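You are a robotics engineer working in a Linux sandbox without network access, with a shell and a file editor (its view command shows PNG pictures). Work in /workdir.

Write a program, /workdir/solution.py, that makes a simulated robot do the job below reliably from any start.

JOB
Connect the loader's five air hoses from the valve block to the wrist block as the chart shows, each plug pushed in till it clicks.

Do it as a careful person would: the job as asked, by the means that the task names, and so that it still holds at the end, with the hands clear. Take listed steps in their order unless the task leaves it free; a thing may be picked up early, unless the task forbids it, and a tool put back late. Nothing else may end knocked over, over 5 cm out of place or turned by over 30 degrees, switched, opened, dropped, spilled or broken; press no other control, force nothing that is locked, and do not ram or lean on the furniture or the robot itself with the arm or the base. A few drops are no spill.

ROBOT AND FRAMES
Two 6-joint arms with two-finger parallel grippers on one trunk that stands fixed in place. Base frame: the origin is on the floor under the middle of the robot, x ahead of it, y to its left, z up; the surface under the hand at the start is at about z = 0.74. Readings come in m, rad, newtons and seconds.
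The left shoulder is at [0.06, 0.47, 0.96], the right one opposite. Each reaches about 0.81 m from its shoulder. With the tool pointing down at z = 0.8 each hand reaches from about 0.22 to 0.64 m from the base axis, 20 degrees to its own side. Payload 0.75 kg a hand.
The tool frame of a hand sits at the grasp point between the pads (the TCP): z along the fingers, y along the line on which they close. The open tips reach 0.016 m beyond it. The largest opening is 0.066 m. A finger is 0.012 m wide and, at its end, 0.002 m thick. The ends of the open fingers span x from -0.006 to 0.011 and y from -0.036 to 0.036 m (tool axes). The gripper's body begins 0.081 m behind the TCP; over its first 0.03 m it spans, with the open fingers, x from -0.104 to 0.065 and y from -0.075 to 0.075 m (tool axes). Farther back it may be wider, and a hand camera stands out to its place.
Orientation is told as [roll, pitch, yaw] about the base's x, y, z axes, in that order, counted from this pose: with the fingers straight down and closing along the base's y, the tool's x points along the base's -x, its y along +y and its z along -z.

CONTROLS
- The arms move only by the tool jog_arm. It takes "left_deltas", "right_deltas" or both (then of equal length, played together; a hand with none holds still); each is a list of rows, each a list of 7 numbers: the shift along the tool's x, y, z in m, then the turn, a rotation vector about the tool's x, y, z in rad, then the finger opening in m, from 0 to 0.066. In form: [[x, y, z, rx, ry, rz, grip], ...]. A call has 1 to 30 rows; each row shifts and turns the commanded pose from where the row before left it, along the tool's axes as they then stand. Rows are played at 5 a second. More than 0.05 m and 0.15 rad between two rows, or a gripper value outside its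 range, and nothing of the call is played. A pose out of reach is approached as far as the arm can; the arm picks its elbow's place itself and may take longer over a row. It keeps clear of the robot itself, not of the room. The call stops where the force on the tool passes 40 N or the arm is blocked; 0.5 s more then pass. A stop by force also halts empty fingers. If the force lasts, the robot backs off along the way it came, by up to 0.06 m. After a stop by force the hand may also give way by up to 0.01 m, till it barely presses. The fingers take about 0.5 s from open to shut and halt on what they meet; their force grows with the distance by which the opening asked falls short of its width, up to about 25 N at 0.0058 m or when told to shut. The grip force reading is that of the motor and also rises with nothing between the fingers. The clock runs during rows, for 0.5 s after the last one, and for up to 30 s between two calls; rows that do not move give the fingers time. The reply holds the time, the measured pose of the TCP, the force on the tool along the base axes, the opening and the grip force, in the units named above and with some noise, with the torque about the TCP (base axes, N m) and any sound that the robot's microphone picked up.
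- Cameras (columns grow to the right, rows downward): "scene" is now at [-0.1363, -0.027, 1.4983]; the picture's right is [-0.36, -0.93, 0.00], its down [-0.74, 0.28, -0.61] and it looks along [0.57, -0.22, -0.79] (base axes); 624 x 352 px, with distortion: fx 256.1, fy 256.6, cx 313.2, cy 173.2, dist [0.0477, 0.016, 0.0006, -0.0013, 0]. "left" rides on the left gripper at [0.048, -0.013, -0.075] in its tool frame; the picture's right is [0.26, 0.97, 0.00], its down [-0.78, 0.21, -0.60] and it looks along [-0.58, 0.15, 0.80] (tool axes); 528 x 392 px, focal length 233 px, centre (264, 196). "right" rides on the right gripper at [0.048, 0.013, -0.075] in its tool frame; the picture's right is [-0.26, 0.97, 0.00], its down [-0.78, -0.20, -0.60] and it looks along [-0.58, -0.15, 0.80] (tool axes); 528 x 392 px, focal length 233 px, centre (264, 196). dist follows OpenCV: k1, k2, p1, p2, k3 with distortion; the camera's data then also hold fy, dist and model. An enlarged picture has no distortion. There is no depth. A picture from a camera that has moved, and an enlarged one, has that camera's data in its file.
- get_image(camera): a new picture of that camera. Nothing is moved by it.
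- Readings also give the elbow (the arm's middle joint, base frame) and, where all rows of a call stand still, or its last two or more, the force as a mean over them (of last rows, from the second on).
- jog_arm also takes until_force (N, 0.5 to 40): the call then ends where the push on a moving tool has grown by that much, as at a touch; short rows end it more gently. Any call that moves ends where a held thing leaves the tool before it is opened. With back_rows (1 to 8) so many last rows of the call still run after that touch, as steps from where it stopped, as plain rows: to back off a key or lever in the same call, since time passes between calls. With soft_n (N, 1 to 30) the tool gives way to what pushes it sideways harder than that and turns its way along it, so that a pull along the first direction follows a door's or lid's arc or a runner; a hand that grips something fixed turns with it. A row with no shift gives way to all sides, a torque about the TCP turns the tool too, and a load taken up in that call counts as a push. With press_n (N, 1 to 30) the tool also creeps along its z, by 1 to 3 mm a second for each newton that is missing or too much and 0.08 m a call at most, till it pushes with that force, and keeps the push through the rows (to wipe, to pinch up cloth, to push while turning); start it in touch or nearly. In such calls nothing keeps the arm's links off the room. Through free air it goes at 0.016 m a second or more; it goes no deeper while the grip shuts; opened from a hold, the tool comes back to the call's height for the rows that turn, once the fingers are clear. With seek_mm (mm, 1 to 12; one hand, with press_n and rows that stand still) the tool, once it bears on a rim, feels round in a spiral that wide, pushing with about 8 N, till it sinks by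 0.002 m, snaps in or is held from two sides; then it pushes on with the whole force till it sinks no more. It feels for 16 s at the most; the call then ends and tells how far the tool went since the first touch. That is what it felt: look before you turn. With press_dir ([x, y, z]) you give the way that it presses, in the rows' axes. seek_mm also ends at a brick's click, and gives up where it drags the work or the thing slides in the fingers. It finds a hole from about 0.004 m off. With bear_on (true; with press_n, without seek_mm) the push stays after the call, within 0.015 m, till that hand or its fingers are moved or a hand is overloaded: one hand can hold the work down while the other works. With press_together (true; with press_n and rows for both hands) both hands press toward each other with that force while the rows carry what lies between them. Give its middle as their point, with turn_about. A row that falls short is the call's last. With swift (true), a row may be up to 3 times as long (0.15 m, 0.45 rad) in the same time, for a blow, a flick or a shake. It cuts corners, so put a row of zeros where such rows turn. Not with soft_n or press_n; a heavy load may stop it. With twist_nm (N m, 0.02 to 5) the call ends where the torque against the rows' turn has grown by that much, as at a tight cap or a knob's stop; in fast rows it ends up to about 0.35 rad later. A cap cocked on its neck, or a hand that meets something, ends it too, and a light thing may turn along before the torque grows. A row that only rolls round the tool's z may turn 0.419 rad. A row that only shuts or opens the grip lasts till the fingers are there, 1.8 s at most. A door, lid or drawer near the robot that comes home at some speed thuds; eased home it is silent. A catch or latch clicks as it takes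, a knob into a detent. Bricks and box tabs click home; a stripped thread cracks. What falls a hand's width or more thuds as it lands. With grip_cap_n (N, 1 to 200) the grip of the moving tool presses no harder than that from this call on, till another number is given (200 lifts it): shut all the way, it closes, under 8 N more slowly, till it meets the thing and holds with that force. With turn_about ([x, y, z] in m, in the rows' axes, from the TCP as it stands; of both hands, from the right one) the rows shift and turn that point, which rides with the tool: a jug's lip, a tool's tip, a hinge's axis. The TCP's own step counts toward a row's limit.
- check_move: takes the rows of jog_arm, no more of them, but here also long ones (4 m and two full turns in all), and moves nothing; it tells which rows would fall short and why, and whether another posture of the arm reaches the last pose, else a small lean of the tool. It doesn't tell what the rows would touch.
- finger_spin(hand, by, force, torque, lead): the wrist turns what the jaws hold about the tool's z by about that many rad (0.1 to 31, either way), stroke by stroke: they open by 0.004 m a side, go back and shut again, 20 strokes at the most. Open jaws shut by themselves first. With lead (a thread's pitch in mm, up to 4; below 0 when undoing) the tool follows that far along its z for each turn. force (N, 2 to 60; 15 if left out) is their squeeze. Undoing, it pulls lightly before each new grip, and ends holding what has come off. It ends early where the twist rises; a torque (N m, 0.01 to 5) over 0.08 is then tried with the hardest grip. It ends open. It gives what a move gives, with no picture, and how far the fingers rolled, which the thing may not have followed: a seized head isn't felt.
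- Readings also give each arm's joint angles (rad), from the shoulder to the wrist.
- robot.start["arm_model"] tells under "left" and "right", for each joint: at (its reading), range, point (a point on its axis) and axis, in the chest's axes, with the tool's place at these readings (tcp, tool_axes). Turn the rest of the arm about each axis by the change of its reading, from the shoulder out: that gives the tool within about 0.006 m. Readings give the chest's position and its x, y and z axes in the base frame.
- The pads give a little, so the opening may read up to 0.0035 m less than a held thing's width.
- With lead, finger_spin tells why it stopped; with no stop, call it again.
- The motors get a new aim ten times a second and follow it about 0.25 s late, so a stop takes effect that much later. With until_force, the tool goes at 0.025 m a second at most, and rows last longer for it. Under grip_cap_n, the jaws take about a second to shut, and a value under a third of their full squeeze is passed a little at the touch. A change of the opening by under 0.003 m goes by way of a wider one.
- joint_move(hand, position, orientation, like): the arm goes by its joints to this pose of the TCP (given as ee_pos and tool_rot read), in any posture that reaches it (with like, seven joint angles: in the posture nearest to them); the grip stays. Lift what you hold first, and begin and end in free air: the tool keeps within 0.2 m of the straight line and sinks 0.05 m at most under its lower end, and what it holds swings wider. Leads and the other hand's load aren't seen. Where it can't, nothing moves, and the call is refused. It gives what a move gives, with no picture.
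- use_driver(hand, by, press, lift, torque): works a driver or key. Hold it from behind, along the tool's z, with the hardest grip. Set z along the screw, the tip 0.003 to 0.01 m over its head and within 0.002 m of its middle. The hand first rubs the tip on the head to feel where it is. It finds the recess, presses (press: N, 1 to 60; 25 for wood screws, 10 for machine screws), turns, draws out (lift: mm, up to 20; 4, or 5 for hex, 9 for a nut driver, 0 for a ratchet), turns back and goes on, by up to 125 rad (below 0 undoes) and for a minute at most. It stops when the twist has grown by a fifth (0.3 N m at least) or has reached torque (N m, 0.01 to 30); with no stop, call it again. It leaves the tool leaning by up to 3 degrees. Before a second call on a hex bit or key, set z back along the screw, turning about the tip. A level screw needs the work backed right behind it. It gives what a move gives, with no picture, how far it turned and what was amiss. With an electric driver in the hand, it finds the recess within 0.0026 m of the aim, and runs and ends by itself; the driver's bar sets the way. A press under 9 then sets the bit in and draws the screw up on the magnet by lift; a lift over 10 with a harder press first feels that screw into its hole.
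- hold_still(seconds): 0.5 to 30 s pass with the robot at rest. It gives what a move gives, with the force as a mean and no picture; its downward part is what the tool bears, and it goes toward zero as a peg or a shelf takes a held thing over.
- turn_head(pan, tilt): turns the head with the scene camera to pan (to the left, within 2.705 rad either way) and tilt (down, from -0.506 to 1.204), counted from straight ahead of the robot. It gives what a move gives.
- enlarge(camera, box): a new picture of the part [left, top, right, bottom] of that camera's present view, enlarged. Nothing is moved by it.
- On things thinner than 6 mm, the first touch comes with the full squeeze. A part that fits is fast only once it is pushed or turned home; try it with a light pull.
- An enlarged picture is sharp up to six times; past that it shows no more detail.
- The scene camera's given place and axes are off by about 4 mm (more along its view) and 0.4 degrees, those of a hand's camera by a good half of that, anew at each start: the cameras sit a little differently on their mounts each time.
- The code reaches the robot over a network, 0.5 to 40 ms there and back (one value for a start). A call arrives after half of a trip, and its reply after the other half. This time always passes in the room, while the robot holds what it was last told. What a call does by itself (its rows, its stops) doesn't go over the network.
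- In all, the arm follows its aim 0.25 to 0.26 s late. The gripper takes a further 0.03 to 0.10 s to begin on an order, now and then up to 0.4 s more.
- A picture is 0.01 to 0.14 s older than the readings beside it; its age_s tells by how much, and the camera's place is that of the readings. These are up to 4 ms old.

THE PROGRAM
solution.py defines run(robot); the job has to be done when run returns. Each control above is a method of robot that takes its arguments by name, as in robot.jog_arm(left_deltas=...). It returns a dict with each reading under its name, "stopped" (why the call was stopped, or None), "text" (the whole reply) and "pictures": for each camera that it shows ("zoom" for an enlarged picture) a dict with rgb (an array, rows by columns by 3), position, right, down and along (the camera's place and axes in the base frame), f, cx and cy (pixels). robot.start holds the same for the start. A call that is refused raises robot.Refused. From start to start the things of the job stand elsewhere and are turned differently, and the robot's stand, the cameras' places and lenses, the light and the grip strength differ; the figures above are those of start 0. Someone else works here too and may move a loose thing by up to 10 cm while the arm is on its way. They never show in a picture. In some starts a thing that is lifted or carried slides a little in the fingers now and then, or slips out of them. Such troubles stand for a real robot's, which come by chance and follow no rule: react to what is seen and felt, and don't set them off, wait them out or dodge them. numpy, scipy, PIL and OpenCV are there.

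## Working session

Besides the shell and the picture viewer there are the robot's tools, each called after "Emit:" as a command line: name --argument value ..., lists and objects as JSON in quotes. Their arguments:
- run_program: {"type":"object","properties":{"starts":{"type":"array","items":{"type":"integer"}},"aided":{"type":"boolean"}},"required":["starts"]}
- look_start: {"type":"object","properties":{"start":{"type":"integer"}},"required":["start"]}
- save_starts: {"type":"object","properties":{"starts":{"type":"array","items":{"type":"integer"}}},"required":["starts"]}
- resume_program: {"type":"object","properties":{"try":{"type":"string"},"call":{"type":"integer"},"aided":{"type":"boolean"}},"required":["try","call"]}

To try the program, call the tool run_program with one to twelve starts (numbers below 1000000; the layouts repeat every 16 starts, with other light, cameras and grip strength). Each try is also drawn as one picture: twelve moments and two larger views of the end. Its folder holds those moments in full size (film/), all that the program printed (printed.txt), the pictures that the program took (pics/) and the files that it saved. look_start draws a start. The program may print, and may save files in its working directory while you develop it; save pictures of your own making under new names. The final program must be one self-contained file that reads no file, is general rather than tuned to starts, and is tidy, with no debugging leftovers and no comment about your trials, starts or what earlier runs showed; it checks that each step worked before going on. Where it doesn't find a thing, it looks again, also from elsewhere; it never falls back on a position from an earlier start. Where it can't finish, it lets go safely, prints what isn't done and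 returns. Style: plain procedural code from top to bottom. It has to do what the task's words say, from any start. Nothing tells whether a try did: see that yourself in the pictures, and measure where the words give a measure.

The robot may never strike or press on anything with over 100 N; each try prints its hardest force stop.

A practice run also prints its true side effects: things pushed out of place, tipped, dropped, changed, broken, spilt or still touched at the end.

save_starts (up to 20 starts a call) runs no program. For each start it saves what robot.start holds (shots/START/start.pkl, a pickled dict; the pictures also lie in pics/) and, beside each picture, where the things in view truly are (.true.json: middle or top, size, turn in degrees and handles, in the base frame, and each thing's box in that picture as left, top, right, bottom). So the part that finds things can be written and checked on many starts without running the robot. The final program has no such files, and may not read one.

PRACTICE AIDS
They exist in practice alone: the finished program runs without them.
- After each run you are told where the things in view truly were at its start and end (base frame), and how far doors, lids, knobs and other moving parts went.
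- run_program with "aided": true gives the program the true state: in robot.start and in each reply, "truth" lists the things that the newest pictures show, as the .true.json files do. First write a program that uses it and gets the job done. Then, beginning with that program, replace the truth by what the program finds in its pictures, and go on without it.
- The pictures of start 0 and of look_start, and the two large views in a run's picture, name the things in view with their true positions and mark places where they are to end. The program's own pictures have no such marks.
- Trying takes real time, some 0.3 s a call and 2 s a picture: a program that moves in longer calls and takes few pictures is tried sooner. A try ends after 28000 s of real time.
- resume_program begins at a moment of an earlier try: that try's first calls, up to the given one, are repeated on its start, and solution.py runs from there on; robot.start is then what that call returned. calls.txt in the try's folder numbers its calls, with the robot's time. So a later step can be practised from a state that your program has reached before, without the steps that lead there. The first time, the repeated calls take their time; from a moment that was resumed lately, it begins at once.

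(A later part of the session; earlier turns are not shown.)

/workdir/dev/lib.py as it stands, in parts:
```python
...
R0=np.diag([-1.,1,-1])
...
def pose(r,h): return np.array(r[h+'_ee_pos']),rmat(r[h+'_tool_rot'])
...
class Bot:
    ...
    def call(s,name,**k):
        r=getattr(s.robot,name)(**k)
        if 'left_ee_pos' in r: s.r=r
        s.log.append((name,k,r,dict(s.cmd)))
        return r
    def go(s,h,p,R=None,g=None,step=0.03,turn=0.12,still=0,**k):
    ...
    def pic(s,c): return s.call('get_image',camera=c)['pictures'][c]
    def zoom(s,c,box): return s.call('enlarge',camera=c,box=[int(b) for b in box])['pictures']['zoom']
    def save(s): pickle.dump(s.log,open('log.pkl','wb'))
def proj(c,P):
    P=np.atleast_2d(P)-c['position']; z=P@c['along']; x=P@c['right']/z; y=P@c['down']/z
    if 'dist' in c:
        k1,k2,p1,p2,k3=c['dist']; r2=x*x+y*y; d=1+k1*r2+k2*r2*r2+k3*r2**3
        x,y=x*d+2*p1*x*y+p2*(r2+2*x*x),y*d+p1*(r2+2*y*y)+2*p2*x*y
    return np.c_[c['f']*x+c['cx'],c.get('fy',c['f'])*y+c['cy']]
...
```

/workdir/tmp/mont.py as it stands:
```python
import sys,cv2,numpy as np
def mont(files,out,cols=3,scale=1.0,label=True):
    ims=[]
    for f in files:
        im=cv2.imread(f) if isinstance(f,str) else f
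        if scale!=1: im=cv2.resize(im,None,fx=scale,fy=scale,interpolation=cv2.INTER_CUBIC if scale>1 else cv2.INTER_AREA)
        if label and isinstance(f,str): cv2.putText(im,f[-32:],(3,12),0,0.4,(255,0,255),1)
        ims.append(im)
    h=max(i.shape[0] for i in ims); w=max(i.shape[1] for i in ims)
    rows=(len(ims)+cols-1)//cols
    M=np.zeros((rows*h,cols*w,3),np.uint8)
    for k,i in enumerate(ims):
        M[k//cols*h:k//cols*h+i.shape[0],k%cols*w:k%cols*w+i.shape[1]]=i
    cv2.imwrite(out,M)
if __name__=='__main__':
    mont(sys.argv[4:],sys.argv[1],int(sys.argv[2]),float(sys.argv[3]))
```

Emit:
run_program --starts '[0]'

```text
start 0: the program ran to its end; ended at 27 s after 42 calls; force stops 0; side effects: none; picture: runs/005_start0/film.png
truly, at the start (base frame, m): green air hose middle [0.325, -0.167, 0.744]; green hose plug middle [0.371, 0.058, 0.748], turned 50.0 degrees; green hose plug middle [0.315, -0.397, 0.748], turned 116.0 degrees; blue air hose middle [0.239, -0.004, 0.744]; blue hose plug middle [0.282, -0.231, 0.748], turned 21.0 degrees; white air hose middle [0.28, -0.101, 0.75]; white hose plug middle [0.307, 0.124, 0.748], turned 165.0 degrees; white hose plug middle [0.323, -0.323, 0.748], turned 21.0 degrees; red air hose middle [0.421, -0.021, 0.745]; red hose plug middle [0.478, 0.203, 0.748], turned 27.0 degrees; red hose plug middle [0.361, -0.243, 0.748], turned 106.0 degrees; yellow air hose middle [0.435, -0.074, 0.743]; yellow hose plug middle [0.403, 0.154, 0.748], turned 53.0 degrees; yellow hose plug middle [0.443, -0.3, 0.748], turned 36.0 degrees; new cartridge middle [0.385, -0.5, 0.77], turned 90.0 degrees
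truly, at the end (base frame, m): green air hose middle [0.325, -0.167, 0.744]; green hose plug middle [0.371, 0.058, 0.748], turned 50.0 degrees; green hose plug middle [0.315, -0.397, 0.748], turned 116.0 degrees; blue air hose middle [0.239, -0.004, 0.744]; blue hose plug middle [0.196, 0.223, 0.748], turned 101.0 degrees; blue hose plug middle [0.282, -0.231, 0.748], turned 21.0 degrees; white air hose middle [0.28, -0.101, 0.75]; white hose plug middle [0.307, 0.124, 0.748], turned 165.0 degrees; white hose plug middle [0.323, -0.323, 0.748], turned 21.0 degrees; red air hose middle [0.421, -0.021, 0.745]; red hose plug middle [0.478, 0.203, 0.748], turned 27.0 degrees; red hose plug middle [0.361, -0.243, 0.748], turned 106.0 degrees; yellow air hose middle [0.435, -0.074, 0.743]; yellow hose plug middle [0.403, 0.154, 0.748], turned 53.0 degrees; yellow hose plug middle [0.443, -0.3, 0.748], turned 36.0 degrees; new cartridge middle [0.385, -0.5, 0.77], turned 90.0 degrees
: row 3 (row 3: the arm would meet the robot's body; short by 0.051 m and 0.105 rad; no clear posture reaches the last pose from here)
0 0.5 0.26 every row is in reach
0 0.5 0.23 left hand would fall short: row 3 (row 3: the arm would meet the robot's body; short by 0.005 m and 0.017 rad; no clear posture reaches the last pose from here; it does with the tool turned by [-0.192, 0.157, -0.087] rad about the base axes)
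0 0.5 0.2 left hand would fall short: row 3 (row 3: the arm would meet the robot's body; short by 0.011 m and 0.017 rad; no clear posture reaches the last pose from here; it does with the tool turned by [0.0, 0.227, -0.122] rad about the base axes)
0 0.5 0.17 left hand would fall short: row 3 (row 3: the arm would meet the robot's body; short by 0.051 m and 0.105 rad; no clear posture reaches the last pose from here)
1.57 0 0.26 every row is in reach
1.57 0 0.23 every row is in reach
1.57 0 0.2 left hand would fall short: row 4 (row 4: the arm would meet the robot's body; short by 0.034 m and 0.227 rad; no clear posture reaches the last pose from here; it does with the tool turned by [-0.367, 0.367, -0.017] rad about the base axes)
1.57 0 0.17 left hand would fall short: row 4 (row 4: the arm would meet the robot's body; short by 0.064 m and 0.401 rad; no clear posture reaches the last pose from here)
1.57 -0.5 0.26 every row is in reach
1.57 -0.5 0.23 every row is in reach
1.57 -0.5 0.2 every row is in reach
1.57 -0.5 0.17 left hand would fall short: row 5 (row 5: the arm would meet the robot's body; short by 0.046 m and 0.297 rad; no clear posture reaches the last pose from here)
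1.57 0.5 0.26 left hand would fall short: row 5 (row 5: joint 6 at its end (1 is at the shoulder); short by 0.04 m and 0.314 rad; no clear posture reaches the last pose from here; it does with the tool turned by [-0.314, 0.367, -0.192] rad about the base axes)
1.57 0.5 0.23 left hand would fall short: row 4, 5 (row 4: joint 6 at its end (1 is at the shoulder); short by 0.004 m and 0.017 rad; no clear posture reaches the last pose from here; it does with the tool turned by [0.0, 0.524, -0.017] rad about the base axes)
1.57 0.5 0.2 left hand would fall short: row 4, 5 (row 4: the arm would meet the robot's body; short by 0.014 m and 0.087 rad; no clear posture reaches the last pose from here)
1.57 0.5 0.17 left hand would fall short: row 4, 5 (row 4: the arm would meet the robot's body; short by 0.028 m and 0.175 rad; no clear posture reaches the last pose from here)
```

```bash
cd /workdir; P=runs/005_start0/pics; head -14 runs/005_start0/printed.txt | cut -c1-200; python3 tmp/mont.py tmp/a.png 3 1 $(ls $P/*zoom.png) $(ls $P/*left.png | tail -3) $(ls $P/*scene.png | tail -1)
```

```text
[]
[]
[]
[]
0 0 0.26 every row is in reach
0 0 0.23 every row is in reach
0 0 0.2 left hand would fall short: row 3 (row 3: the arm would meet the robot's body; short by 0.005 m and 0.0 rad; no clear posture reaches the last pose from here; it does with the tool turned by [
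0 0 0.17 left hand would fall short: row 3 (row 3: the arm would meet the robot's body; short by 0.043 m and 0.0 rad; no clear posture reaches the last pose from here)
0 -0.5 0.26 every row is in reach
0 -0.5 0.23 left hand would fall short: row 3 (row 3: the arm would meet the robot's body; short by 0.009 m and 0.017 rad; no clear posture reaches the last pose from here; it does with the tool turne
0 -0.5 0.2 left hand would fall short: row 3 (row 3: the arm would meet the robot's body; short by 0.022 m and 0.052 rad; no clear posture reaches the last pose from here; it does with the tool turned
0 -0.5 0.17 left hand would fall short: row 3 (row 3: the arm would meet the robot's body; short by 0.051 m and 0.105 rad; no clear posture reaches the last pose from here)
0 0.5 0.26 every row is in reach
0 0.5 0.23 left hand would fall short: row 3 (row 3: the arm would meet the robot's body; short by 0.005 m and 0.017 rad; no clear posture reaches the last pose from here; it does with the tool turned
```

View /workdir/tmp/a.png

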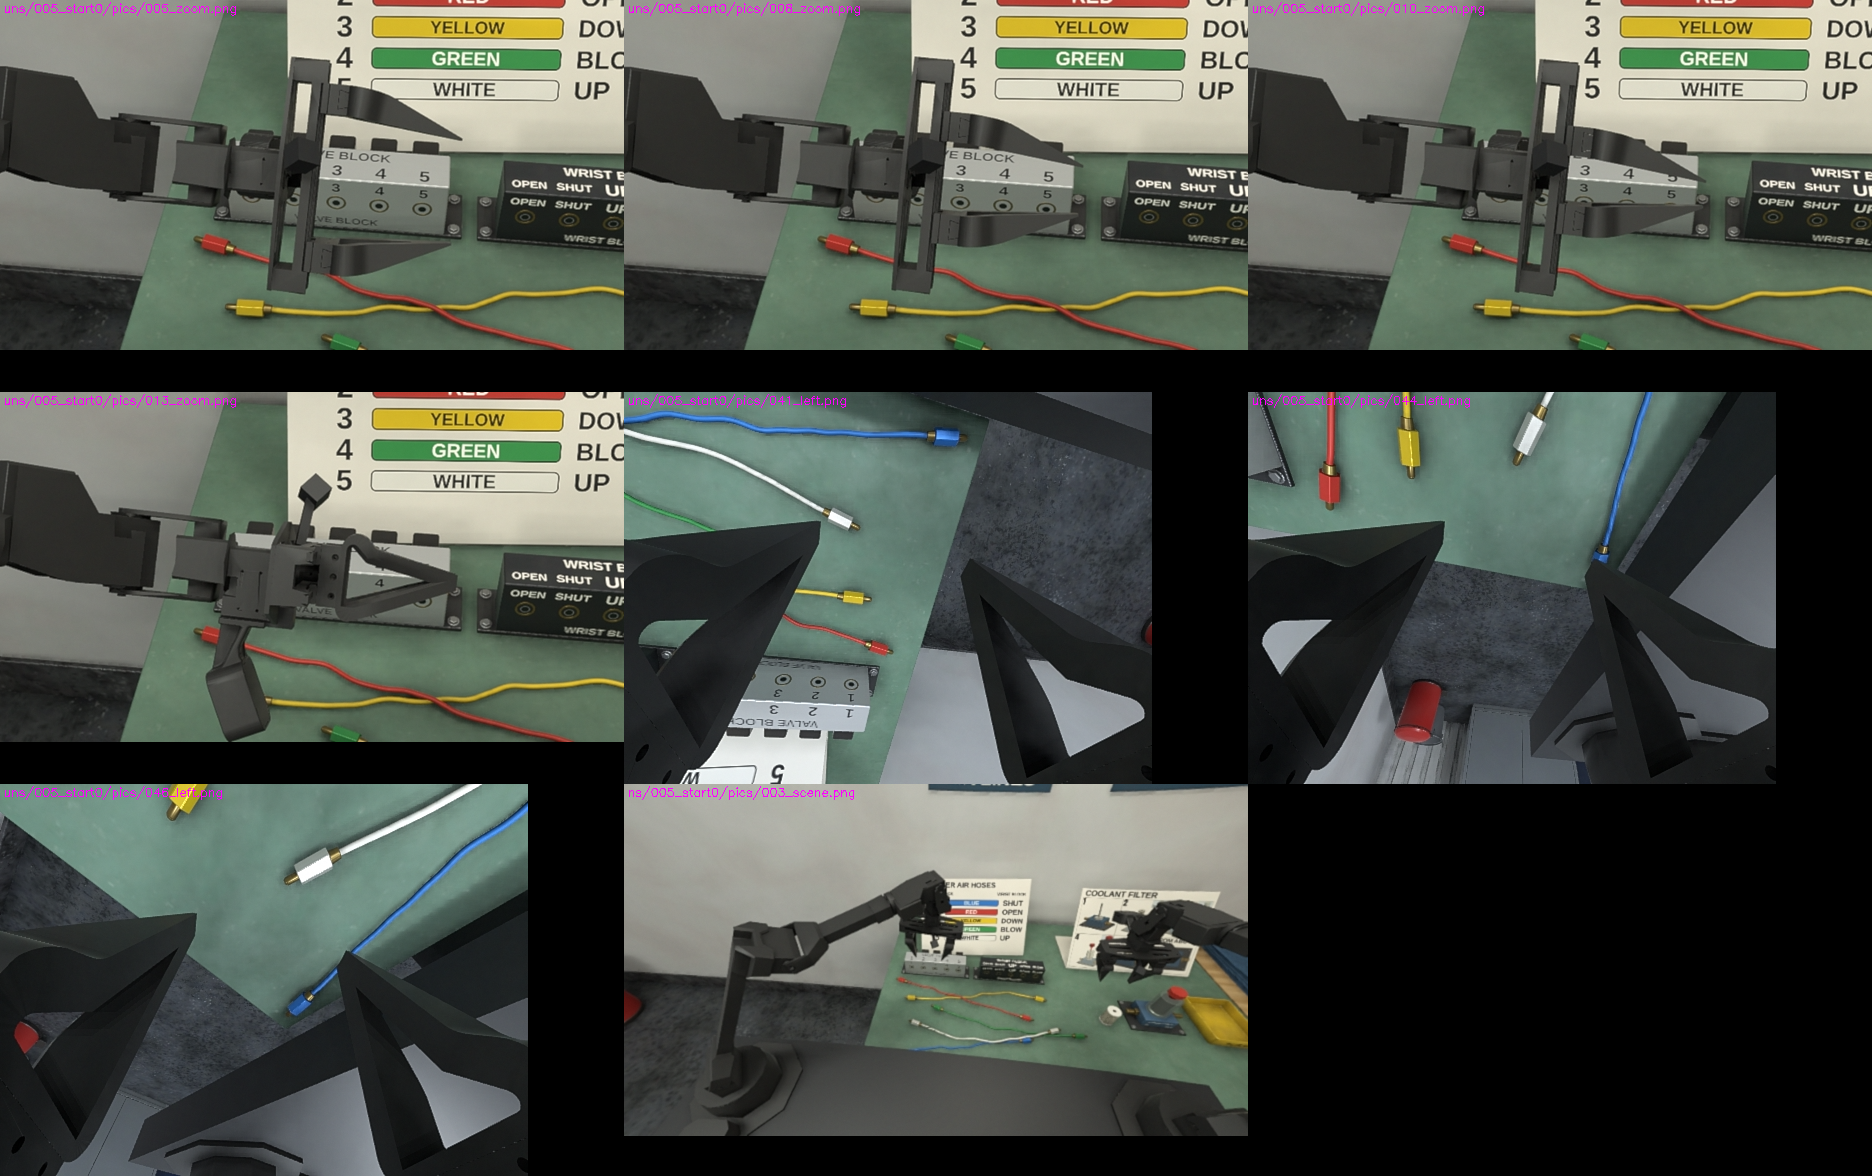

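```bash
cd /workdir; cat > tmp/an3.py <<'E'
import sys,json,glob; sys.path.insert(0,'dev')
from lib import *
np.set_printoptions(precision=3,suppress=True,linewidth=200)
for s in range(16):
    d=pickle.load(open(f'shots/{s}/start.pkl','rb')); P=d['pictures']
    T={}
    for f in glob.glob(f'shots/{s}/pics/*.true.json'):
        for t in json.load(open(f))['things']: T[(t['name'],tuple(t['centre']))]=t
    c=P['scene']
    print(s,c['position'],round(c['f']),P['left']['f'],P['right']['f'],np.round(pose(d,'left')[1].T@(P['left']['position']-d['left_ee_pos']),3),[(k[0][:5],k[1][:2],T[k].get('yaw')) for k in T if 'hose' not in k[0] or 'chart' in k[0]])
    print('    ',' '.join('%s(%d,%d)'%(k[0][0],k[1][0]*1e3,k[1][1]*1e3) for k in sorted(T) if 'plug' in k[0]))
E
python3 tmp/an3.py
cat > solution.py <<'E'
import sys; sys.path.insert(0,'/workdir/dev')
from lib import *
def run(robot):
    b=Bot(robot)
    b.go('left',[0.30,0.42,1.02],R0); b.go('right',[0.30,-0.45,1.02],R0)
    b.call('turn_head',pan=-0.08,tilt=0.85)
    c=b.pic('scene')
    u,v=proj(c,[0.6,-0.06,0.8])[0]; b.zoom('scene',[u-130,v-73,u+130,v+73])
    u,v=proj(c,[0.36,-0.08,0.74])[0]; b.zoom('scene',[u-150,v-84,u+150,v+84])
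    b.save()
E
```

```text
0 [-0.136 -0.027  1.498] 256 232.7 232.7 [ 0.048 -0.013 -0.075] [('new c', (0.385, -0.5), 90.0)]
     b(282,-231) g(315,-397) g(371,58) r(361,-243) r(478,203) w(307,124) w(323,-323) y(403,154) y(443,-300)
1 [-0.137  0.005  1.492] 245 232.7 232.7 [ 0.048 -0.012 -0.075] []
     b(292,225) b(294,-237) g(210,169) g(229,-293) r(403,-402) r(431,58) w(331,189) w(337,-273) y(456,196) y(477,-266)
2 [-0.128 -0.004  1.503] 292 232.7 232.7 [ 0.048 -0.013 -0.075] [('new c', (0.385, -0.6), 90.0)]
     b(284,66) b(286,-396) g(209,-409) g(241,52) r(363,50) r(372,-412) w(330,-391) w(330,71) y(448,-15) y(459,-477)
3 [-0.134  0.015  1.495] 220 232.7 232.7 [ 0.048 -0.013 -0.075] [('new c', (0.385, -0.5), 90.0)]
     b(235,216) b(271,-244) g(297,83) g(352,-374) r(355,212) r(436,-241) w(303,-286) w(304,173) y(421,101) y(490,-355)
4 [-0.135 -0.023  1.498] 224 232.7 232.7 [ 0.048 -0.013 -0.075] []
     b(224,214) b(270,-246) g(265,43) g(394,-399) r(344,-320) r(359,141) w(284,215) w(310,-243) y(436,-329) y(470,132)
5 [-0.14  -0.025  1.494] 264 232.7 232.7 [ 0.048 -0.012 -0.075] [('new c', (0.385, -0.45), 90.0)]
     b(270,-200) b(282,262) g(226,141) g(301,-315) r(369,-314) r(390,143) w(333,135) w(431,-315) y(448,-197) y(453,265)
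6 [-0.134 -0.005  1.495] 246 232.7 232.7 [ 0.048 -0.013 -0.075] [('new c', (0.385, -0.5), 90.0), ('hose ', (0.72, -0.001), -85.0)]
     b(228,-234) b(274,220) g(231,173) r(478,50) r(486,-412) w(293,-331) w(309,131) y(402,-233) y(406,229)
7 [-0.145 -0.013  1.485] 224 232.7 232.7 [ 0.048 -0.013 -0.075] [('new c', (0.385, -0.6), 90.0), ('hose ', (0.73, -0.089), -93.0)]
     b(274,126) b(289,-336) g(248,-360) r(462,-426) r(478,36) w(316,55) w(323,-407) y(420,-362) y(421,100)
8 [-0.14  -0.012  1.49 ] 248 232.7 232.7 [ 0.047 -0.013 -0.075] [('new c', (0.385, -0.6), 90.0), ('hose ', (0.755, -0.126), -91.0)]
     b(283,101) g(220,16) g(228,-440) r(374,69) r(375,-393) w(322,43) w(328,-419) y(436,-346) y(478,114)
9 [-0.14  -0.021  1.491] 258 232.7 232.7 [ 0.047 -0.012 -0.075] [('new c', (0.385, -0.5), 90.0)]
     b(245,211) b(265,-250) g(264,77) g(339,-379) r(360,207) r(366,-255) w(425,-356) w(449,105) y(460,-294) y(479,168)
10 [-0.139 -0.03   1.496] 264 232.7 232.7 [ 0.047 -0.013 -0.075] []
     b(242,-309) b(275,151) g(230,72) g(356,-371) r(418,-397) r(478,61) w(291,-307) w(325,153) y(362,-302) y(461,149)
11 [-0.132 -0.004  1.498] 284 232.7 232.7 [ 0.048 -0.013 -0.075] [('new c', (0.385, -0.5), 90.0)]
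     b(273,106) b(288,-356) g(240,196) g(245,-266) r(367,-298) r(370,164) w(324,-274) w(331,188) y(410,-353) y(453,107)
12 [-0.133 -0.007  1.496] 282 232.7 232.7 [ 0.047 -0.013 -0.076] [('new c', (0.385, -0.45), 90.0)]
     b(221,217) b(266,-243) g(333,-360) g(459,82) r(309,-173) r(360,283) w(318,221) w(323,-241) y(396,-283) y(448,173)
13 [-0.129 -0.004  1.501] 291 232.7 232.7 [ 0.048 -0.013 -0.075] [('new c', (0.385, -0.5), 90.0)]
     b(252,184) b(269,-278) g(208,-261) r(420,-386) r(451,75) w(305,128) w(329,-334) y(309,192) y(389,-263)
14 [-0.142  0.001  1.487] 253 232.7 232.7 [ 0.047 -0.013 -0.075] []
     b(285,-315) b(288,147) g(237,-290) g(252,172) r(437,-391) r(457,71) w(330,-291) w(330,171) y(467,-288) y(469,174)
15 [-0.148 -0.022  1.484] 207 232.7 232.7 [ 0.047 -0.012 -0.075] [('new c', (0.385, -0.5), 90.0), ('hose ', (0.74, -0.064), -86.0)]
     b(274,-323) b(275,139) g(231,166) r(455,-351) r(469,110) w(313,182) w(333,-279) y(411,134) y(419,-328)
```

Emit:
run_program --starts '[1,2,3,4,5,6]'

```text
start 1: the program ran to its end; ended at 7 s after 6 calls; force stops 0; side effects: none; picture: runs/006_start1/film.png
truly, at the start (base frame, m): green air hose middle [0.219, -0.062, 0.744]; green hose plug middle [0.21, 0.169, 0.748], turned 71.0 degrees; green hose plug middle [0.229, -0.293, 0.748], turned 109.0 degrees; blue air hose middle [0.293, -0.007, 0.744]; blue hose plug middle [0.292, 0.225, 0.748], turned 92.0 degrees; blue hose plug middle [0.294, -0.237, 0.748], turned 95.0 degrees; white air hose middle [0.334, -0.042, 0.744]; white hose plug middle [0.331, 0.189, 0.748], turned 69.0 degrees; white hose plug middle [0.337, -0.273, 0.748], turned 107.0 degrees; red air hose middle [0.428, -0.172, 0.743]; red hose plug middle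 [0.431, 0.058, 0.748], turned 73.0 degrees; red hose plug middle [0.403, -0.402, 0.748], turned 99.0 degrees; yellow air hose middle [0.467, -0.035, 0.743]; yellow hose plug middle [0.456, 0.196, 0.748], turned 81.0 degrees; yellow hose plug middle [0.477, -0.266, 0.748], turned 163.0 degrees
truly, at the end (base frame, m): green air hose middle [0.219, -0.062, 0.744]; green hose plug middle [0.21, 0.169, 0.748], turned 71.0 degrees; green hose plug middle [0.229, -0.293, 0.748], turned 109.0 degrees; blue air hose middle [0.293, -0.007, 0.744]; blue hose plug middle [0.292, 0.225, 0.748], turned 92.0 degrees; blue hose plug middle [0.294, -0.237, 0.748], turned 95.0 degrees; white air hose middle [0.334, -0.042, 0.744]; white hose plug middle [0.331, 0.189, 0.748], turned 69.0 degrees; white hose plug middle [0.337, -0.273, 0.748], turned 107.0 degrees; red air hose middle [0.428, -0.172, 0.743]; red hose plug middle [0.431, 0.058, 0.748], turned 73.0 degrees; red hose plug middle [0.403, -0.402, 0.748], turned 99.0 degrees; yellow air hose middle [0.467, -0.035, 0.743]; yellow hose plug middle [0.456, 0.196, 0.748], turned 81.0 degrees; yellow hose plug middle [0.477, -0.266, 0.748], turned 163.0 degrees; new cartridge middle [0.385, -0.5, 0.77], turned 90.0 degrees

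start 2: the program ran to its end; ended at 6 s after 6 calls; force stops 0; side effects: none; picture: runs/006_start2/film.png
truly, at the start (base frame, m): green air hose middle [0.225, -0.178, 0.744]; green hose plug middle [0.241, 0.052, 0.748], turned 65.0 degrees; green hose plug middle [0.209, -0.409, 0.748], turned 102.0 degrees; blue air hose middle [0.285, -0.165, 0.744]; blue hose plug middle [0.284, 0.066, 0.748], turned 93.0 degrees; blue hose plug middle [0.286, -0.396, 0.748], turned 95.0 degrees; white air hose middle [0.33, -0.16, 0.744]; white hose plug middle [0.33, 0.071, 0.748], turned 62.0 degrees; white hose plug middle [0.33, -0.391, 0.748], turned 110.0 degrees; red air hose middle [0.368, -0.181, 0.743]; red hose plug middle [0.363, 0.05, 0.748], turned 35.0 degrees; red hose plug middle [0.372, -0.412, 0.748], turned 128.0 degrees; yellow air hose middle [0.454, -0.246, 0.743]; yellow hose plug middle [0.448, -0.015, 0.748], turned 56.0 degrees; yellow hose plug middle [0.459, -0.477, 0.748], turned 141.0 degrees; new cartridge middle [0.385, -0.6, 0.77], turned 90.0 degrees
truly, at the end (base frame, m): green air hose middle [0.225, -0.178, 0.744]; green hose plug middle [0.241, 0.052, 0.748], turned 65.0 degrees; blue air hose middle [0.285, -0.165, 0.744]; blue hose plug middle [0.284, 0.066, 0.748], turned 93.0 degrees; blue hose plug middle [0.286, -0.396, 0.748], turned 95.0 degrees; white air hose middle [0.33, -0.16, 0.744]; white hose plug middle [0.33, 0.071, 0.748], turned 62.0 degrees; white hose plug middle [0.33, -0.391, 0.748], turned 110.0 degrees; red air hose middle [0.368, -0.181, 0.743]; red hose plug middle [0.363, 0.05, 0.748], turned 35.0 degrees; red hose plug middle [0.372, -0.412, 0.748], turned 128.0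 degrees; yellow air hose middle [0.454, -0.246, 0.743]; yellow hose plug middle [0.448, -0.015, 0.748], turned 56.0 degrees; yellow hose plug middle [0.459, -0.477, 0.748], turned 141.0 degrees; new cartridge middle [0.385, -0.6, 0.77], turned 90.0 degrees; clamp nut middle [0.415, -0.74, 0.87], turned -90.0 degrees

start 3: the program ran to its end; ended at 7 s after 6 calls; force stops 0; side effects: none; picture: runs/006_start3/film.png
truly, at the start (base frame, m): green air hose middle [0.316, -0.146, 0.744]; green hose plug middle [0.297, 0.083, 0.748], turned 62.0 degrees; green hose plug middle [0.352, -0.374, 0.748], turned 100.0 degrees; blue air hose middle [0.251, -0.014, 0.744]; blue hose plug middle [0.235, 0.216, 0.748], turned 88.0 degrees; blue hose plug middle [0.271, -0.244, 0.748], turned 103.0 degrees; white air hose middle [0.32, -0.056, 0.745]; white hose plug middle [0.304, 0.173, 0.748], turned 121.0 degrees; white hose plug middle [0.303, -0.286, 0.748], turned -99.0 degrees; red air hose middle [0.407, -0.013, 0.743]; red hose plug middle [0.355, 0.212, 0.748], turned 65.0 degrees; red hose plug middle [0.436, -0.241, 0.748], turned 88.0 degrees; yellow air hose middle [0.459, -0.127, 0.743]; yellow hose plug middle [0.421, 0.101, 0.748], turned 31.0 degrees; yellow hose plug middle [0.49, -0.355, 0.748], turned 159.0 degrees; new cartridge middle [0.385, -0.5, 0.77], turned 90.0 degrees
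truly, at the end (base frame, m): green air hose middle [0.316, -0.146, 0.744]; green hose plug middle [0.297, 0.083, 0.748], turned 62.0 degrees; green hose plug middle [0.352, -0.374, 0.748], turned 100.0 degrees; blue air hose middle [0.251, -0.014, 0.744]; blue hose plug middle [0.235, 0.216, 0.748], turned 88.0 degrees; blue hose plug middle [0.271, -0.244, 0.748], turned 103.0 degrees; white air hose middle [0.32, -0.056, 0.745]; white hose plug middle [0.304, 0.173, 0.748], turned 121.0 degrees; white hose plug middle [0.303, -0.286, 0.748], turned -99.0 degrees; red air hose middle [0.407, -0.013, 0.743]; red hose plug middle [0.355, 0.212, 0.748], turned 65.0 degrees; red hose plug middle [0.436, -0.241, 0.748], turned 88.0 degrees; yellow air hose middle [0.459, -0.127, 0.743]; yellow hose plug middle [0.421, 0.101, 0.748], turned 31.0 degrees; yellow hose plug middle [0.49, -0.355, 0.748], turned 159.0 degrees; clamp nut middle [0.415, -0.64, 0.87], turned -90.0 degrees

start 4: the program ran to its end; ended at 7 s after 6 calls; force stops 0; side effects: none; picture: runs/006_start4/film.png
truly, at the start (base frame, m): green air hose middle [0.331, -0.178, 0.743]; green hose plug middle [0.265, 0.043, 0.748], turned 52.0 degrees; green hose plug middle [0.394, -0.399, 0.748], turned 29.0 degrees; blue air hose middle [0.247, -0.016, 0.744]; blue hose plug middle [0.224, 0.214, 0.748], turned 94.0 degrees; blue hose plug middle [0.27, -0.246, 0.748], turned 102.0 degrees; white air hose middle [0.31, -0.014, 0.744]; white hose plug middle [0.284, 0.215, 0.748], turned 59.0 degrees; white hose plug middle [0.31, -0.243, 0.748], turned -100.0 degrees; red air hose middle [0.358, -0.09, 0.744]; red hose plug middle [0.359, 0.141, 0.748], turned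 68.0 degrees; red hose plug middle [0.344, -0.32, 0.748], turned -98.0 degrees; yellow air hose middle [0.453, -0.099, 0.743]; yellow hose plug middle [0.47, 0.132, 0.748], turned 51.0 degrees; yellow hose plug middle [0.436, -0.329, 0.748], turned 136.0 degrees
truly, at the end (base frame, m): green air hose middle [0.331, -0.178, 0.743]; green hose plug middle [0.265, 0.043, 0.748], turned 52.0 degrees; green hose plug middle [0.394, -0.399, 0.748], turned 29.0 degrees; blue air hose middle [0.247, -0.016, 0.744]; blue hose plug middle [0.224, 0.214, 0.748], turned 94.0 degrees; blue hose plug middle [0.27, -0.246, 0.748], turned 102.0 degrees; white air hose middle [0.31, -0.014, 0.744]; white hose plug middle [0.284, 0.215, 0.748], turned 59.0 degrees; white hose plug middle [0.31, -0.243, 0.748], turned -100.0 degrees; red air hose middle [0.358, -0.09, 0.744]; red hose plug middle [0.359, 0.141, 0.748], turned 68.0 degrees; red hose plug middle [0.344, -0.32, 0.748], turned -98.0 degrees; yellow air hose middle [0.453, -0.099, 0.743]; yellow hose plug middle [0.47, 0.132, 0.748], turned 51.0 degrees; yellow hose plug middle [0.436, -0.329, 0.748], turned 136.0 degrees; clamp nut middle [0.415, -0.64, 0.87], turned -90.0 degrees

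start 5: the program ran to its end; ended at 6 s after 6 calls; force stops 0; side effects: none; picture: runs/006_start5/film.png
truly, at the start (base frame, m): green air hose middle [0.263, -0.087, 0.744]; green hose plug middle [0.226, 0.141, 0.748], turned 96.0 degrees; green hose plug middle [0.301, -0.315, 0.748], turned 98.0 degrees; blue air hose middle [0.278, 0.031, 0.744]; blue hose plug middle [0.282, 0.262, 0.748], turned 73.0 degrees; blue hose plug middle [0.27, -0.2, 0.748], turned -94.0 degrees; white air hose middle [0.394, -0.088, 0.746]; white hose plug middle [0.333, 0.135, 0.748], turned 15.0 degrees; white hose plug middle [0.431, -0.315, 0.748], turned -175.0 degrees; red air hose middle [0.367, -0.086, 0.743]; red hose plug middle [0.39, 0.143, 0.748], turned 28.0 degrees; red hose plug middle [0.369, -0.314, 0.748], turned -178.0 degrees; yellow air hose middle [0.451, 0.034, 0.743]; yellow hose plug middle [0.453, 0.265, 0.748], turned 51.0 degrees; yellow hose plug middle [0.448, -0.197, 0.748], turned 141.0 degrees; new cartridge middle [0.385, -0.45, 0.77], turned 90.0 degrees
truly, at the end (base frame, m): green air hose middle [0.263, -0.087, 0.744]; green hose plug middle [0.226, 0.141, 0.748], turned 96.0 degrees; green hose plug middle [0.301, -0.315, 0.748], turned 98.0 degrees; blue air hose middle [0.278, 0.031, 0.744]; blue hose plug middle [0.282, 0.262, 0.748], turned 73.0 degrees; blue hose plug middle [0.27, -0.2, 0.748], turned -94.0 degrees; white air hose middle [0.394, -0.088, 0.746]; white hose plug middle [0.333, 0.135, 0.748], turned 15.0 degrees; white hose plug middle [0.431, -0.315, 0.748], turned -175.0 degrees; red air hose middle [0.367, -0.086, 0.743]; red hose plug middle [0.39, 0.143, 0.748], turned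 28.0 degrees; red hose plug middle [0.369, -0.314, 0.748], turned -178.0 degrees; yellow air hose middle [0.451, 0.034, 0.743]; yellow hose plug middle [0.453, 0.265, 0.748], turned 51.0 degrees; yellow hose plug middle [0.448, -0.197, 0.748], turned 141.0 degrees; clamp nut middle [0.415, -0.59, 0.87], turned -90.0 degrees

start 6: the program ran to its end; ended at 6 s after 6 calls; force stops 0; side effects: none; picture: runs/006_start6/film.png
truly, at the start (base frame, m): green air hose middle [0.222, -0.058, 0.744]; green hose plug middle [0.231, 0.173, 0.748], turned 84.0 degrees; blue air hose middle [0.273, -0.01, 0.744]; blue hose plug middle [0.274, 0.22, 0.748], turned 95.0 degrees; blue hose plug middle [0.228, -0.234, 0.748], turned 0.0 degrees; white air hose middle [0.302, -0.1, 0.744]; white hose plug middle [0.309, 0.131, 0.748], turned 72.0 degrees; white hose plug middle [0.293, -0.331, 0.748], turned 126.0 degrees; red air hose middle [0.482, -0.182, 0.743]; red hose plug middle [0.478, 0.05, 0.748], turned 35.0 degrees; red hose plug middle [0.486, -0.412, 0.748], turned 128.0 degrees; yellow air hose middle [0.404, -0.002, 0.743]; yellow hose plug middle [0.406, 0.229, 0.748], turned 54.0 degrees; yellow hose plug middle [0.402, -0.233, 0.748], turned 140.0 degrees; new cartridge middle [0.385, -0.5, 0.77], turned 90.0 degrees; hose chart middle [0.72, -0.001, 0.873], turned -85.0 degrees
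truly, at the end (base frame, m): green air hose middle [0.222, -0.058, 0.744]; green hose plug middle [0.231, 0.173, 0.748], turned 84.0 degrees; green hose plug middle [0.214, -0.288, 0.748], turned 118.0 degrees; blue air hose middle [0.273, -0.01, 0.744]; blue hose plug middle [0.274, 0.22, 0.748], turned 95.0 degrees; blue hose plug middle [0.228, -0.234, 0.748], turned 0.0 degrees; white air hose middle [0.302, -0.1, 0.744]; white hose plug middle [0.309, 0.131, 0.748], turned 72.0 degrees; white hose plug middle [0.293, -0.331, 0.748], turned 126.0 degrees; red air hose middle [0.482, -0.182, 0.743]; red hose plug middle [0.478, 0.05, 0.748], turned 35.0 degrees; red hose plug middle [0.486, -0.412, 0.748], turned 128.0 degrees; yellow air hose middle [0.404, -0.002, 0.743]; yellow hose plug middle [0.406, 0.229, 0.748], turned 54.0 degrees; yellow hose plug middle [0.402, -0.233, 0.748], turned 140.0 degrees; clamp nut middle [0.415, -0.64, 0.87], turned -90.0 degrees
```

```bash
cd /workdir; python3 tmp/mont.py tmp/a.png 3 1 runs/006_start{1,2,3,4,5,6}/pics/*zoom.png
```

```text
(no output)
```

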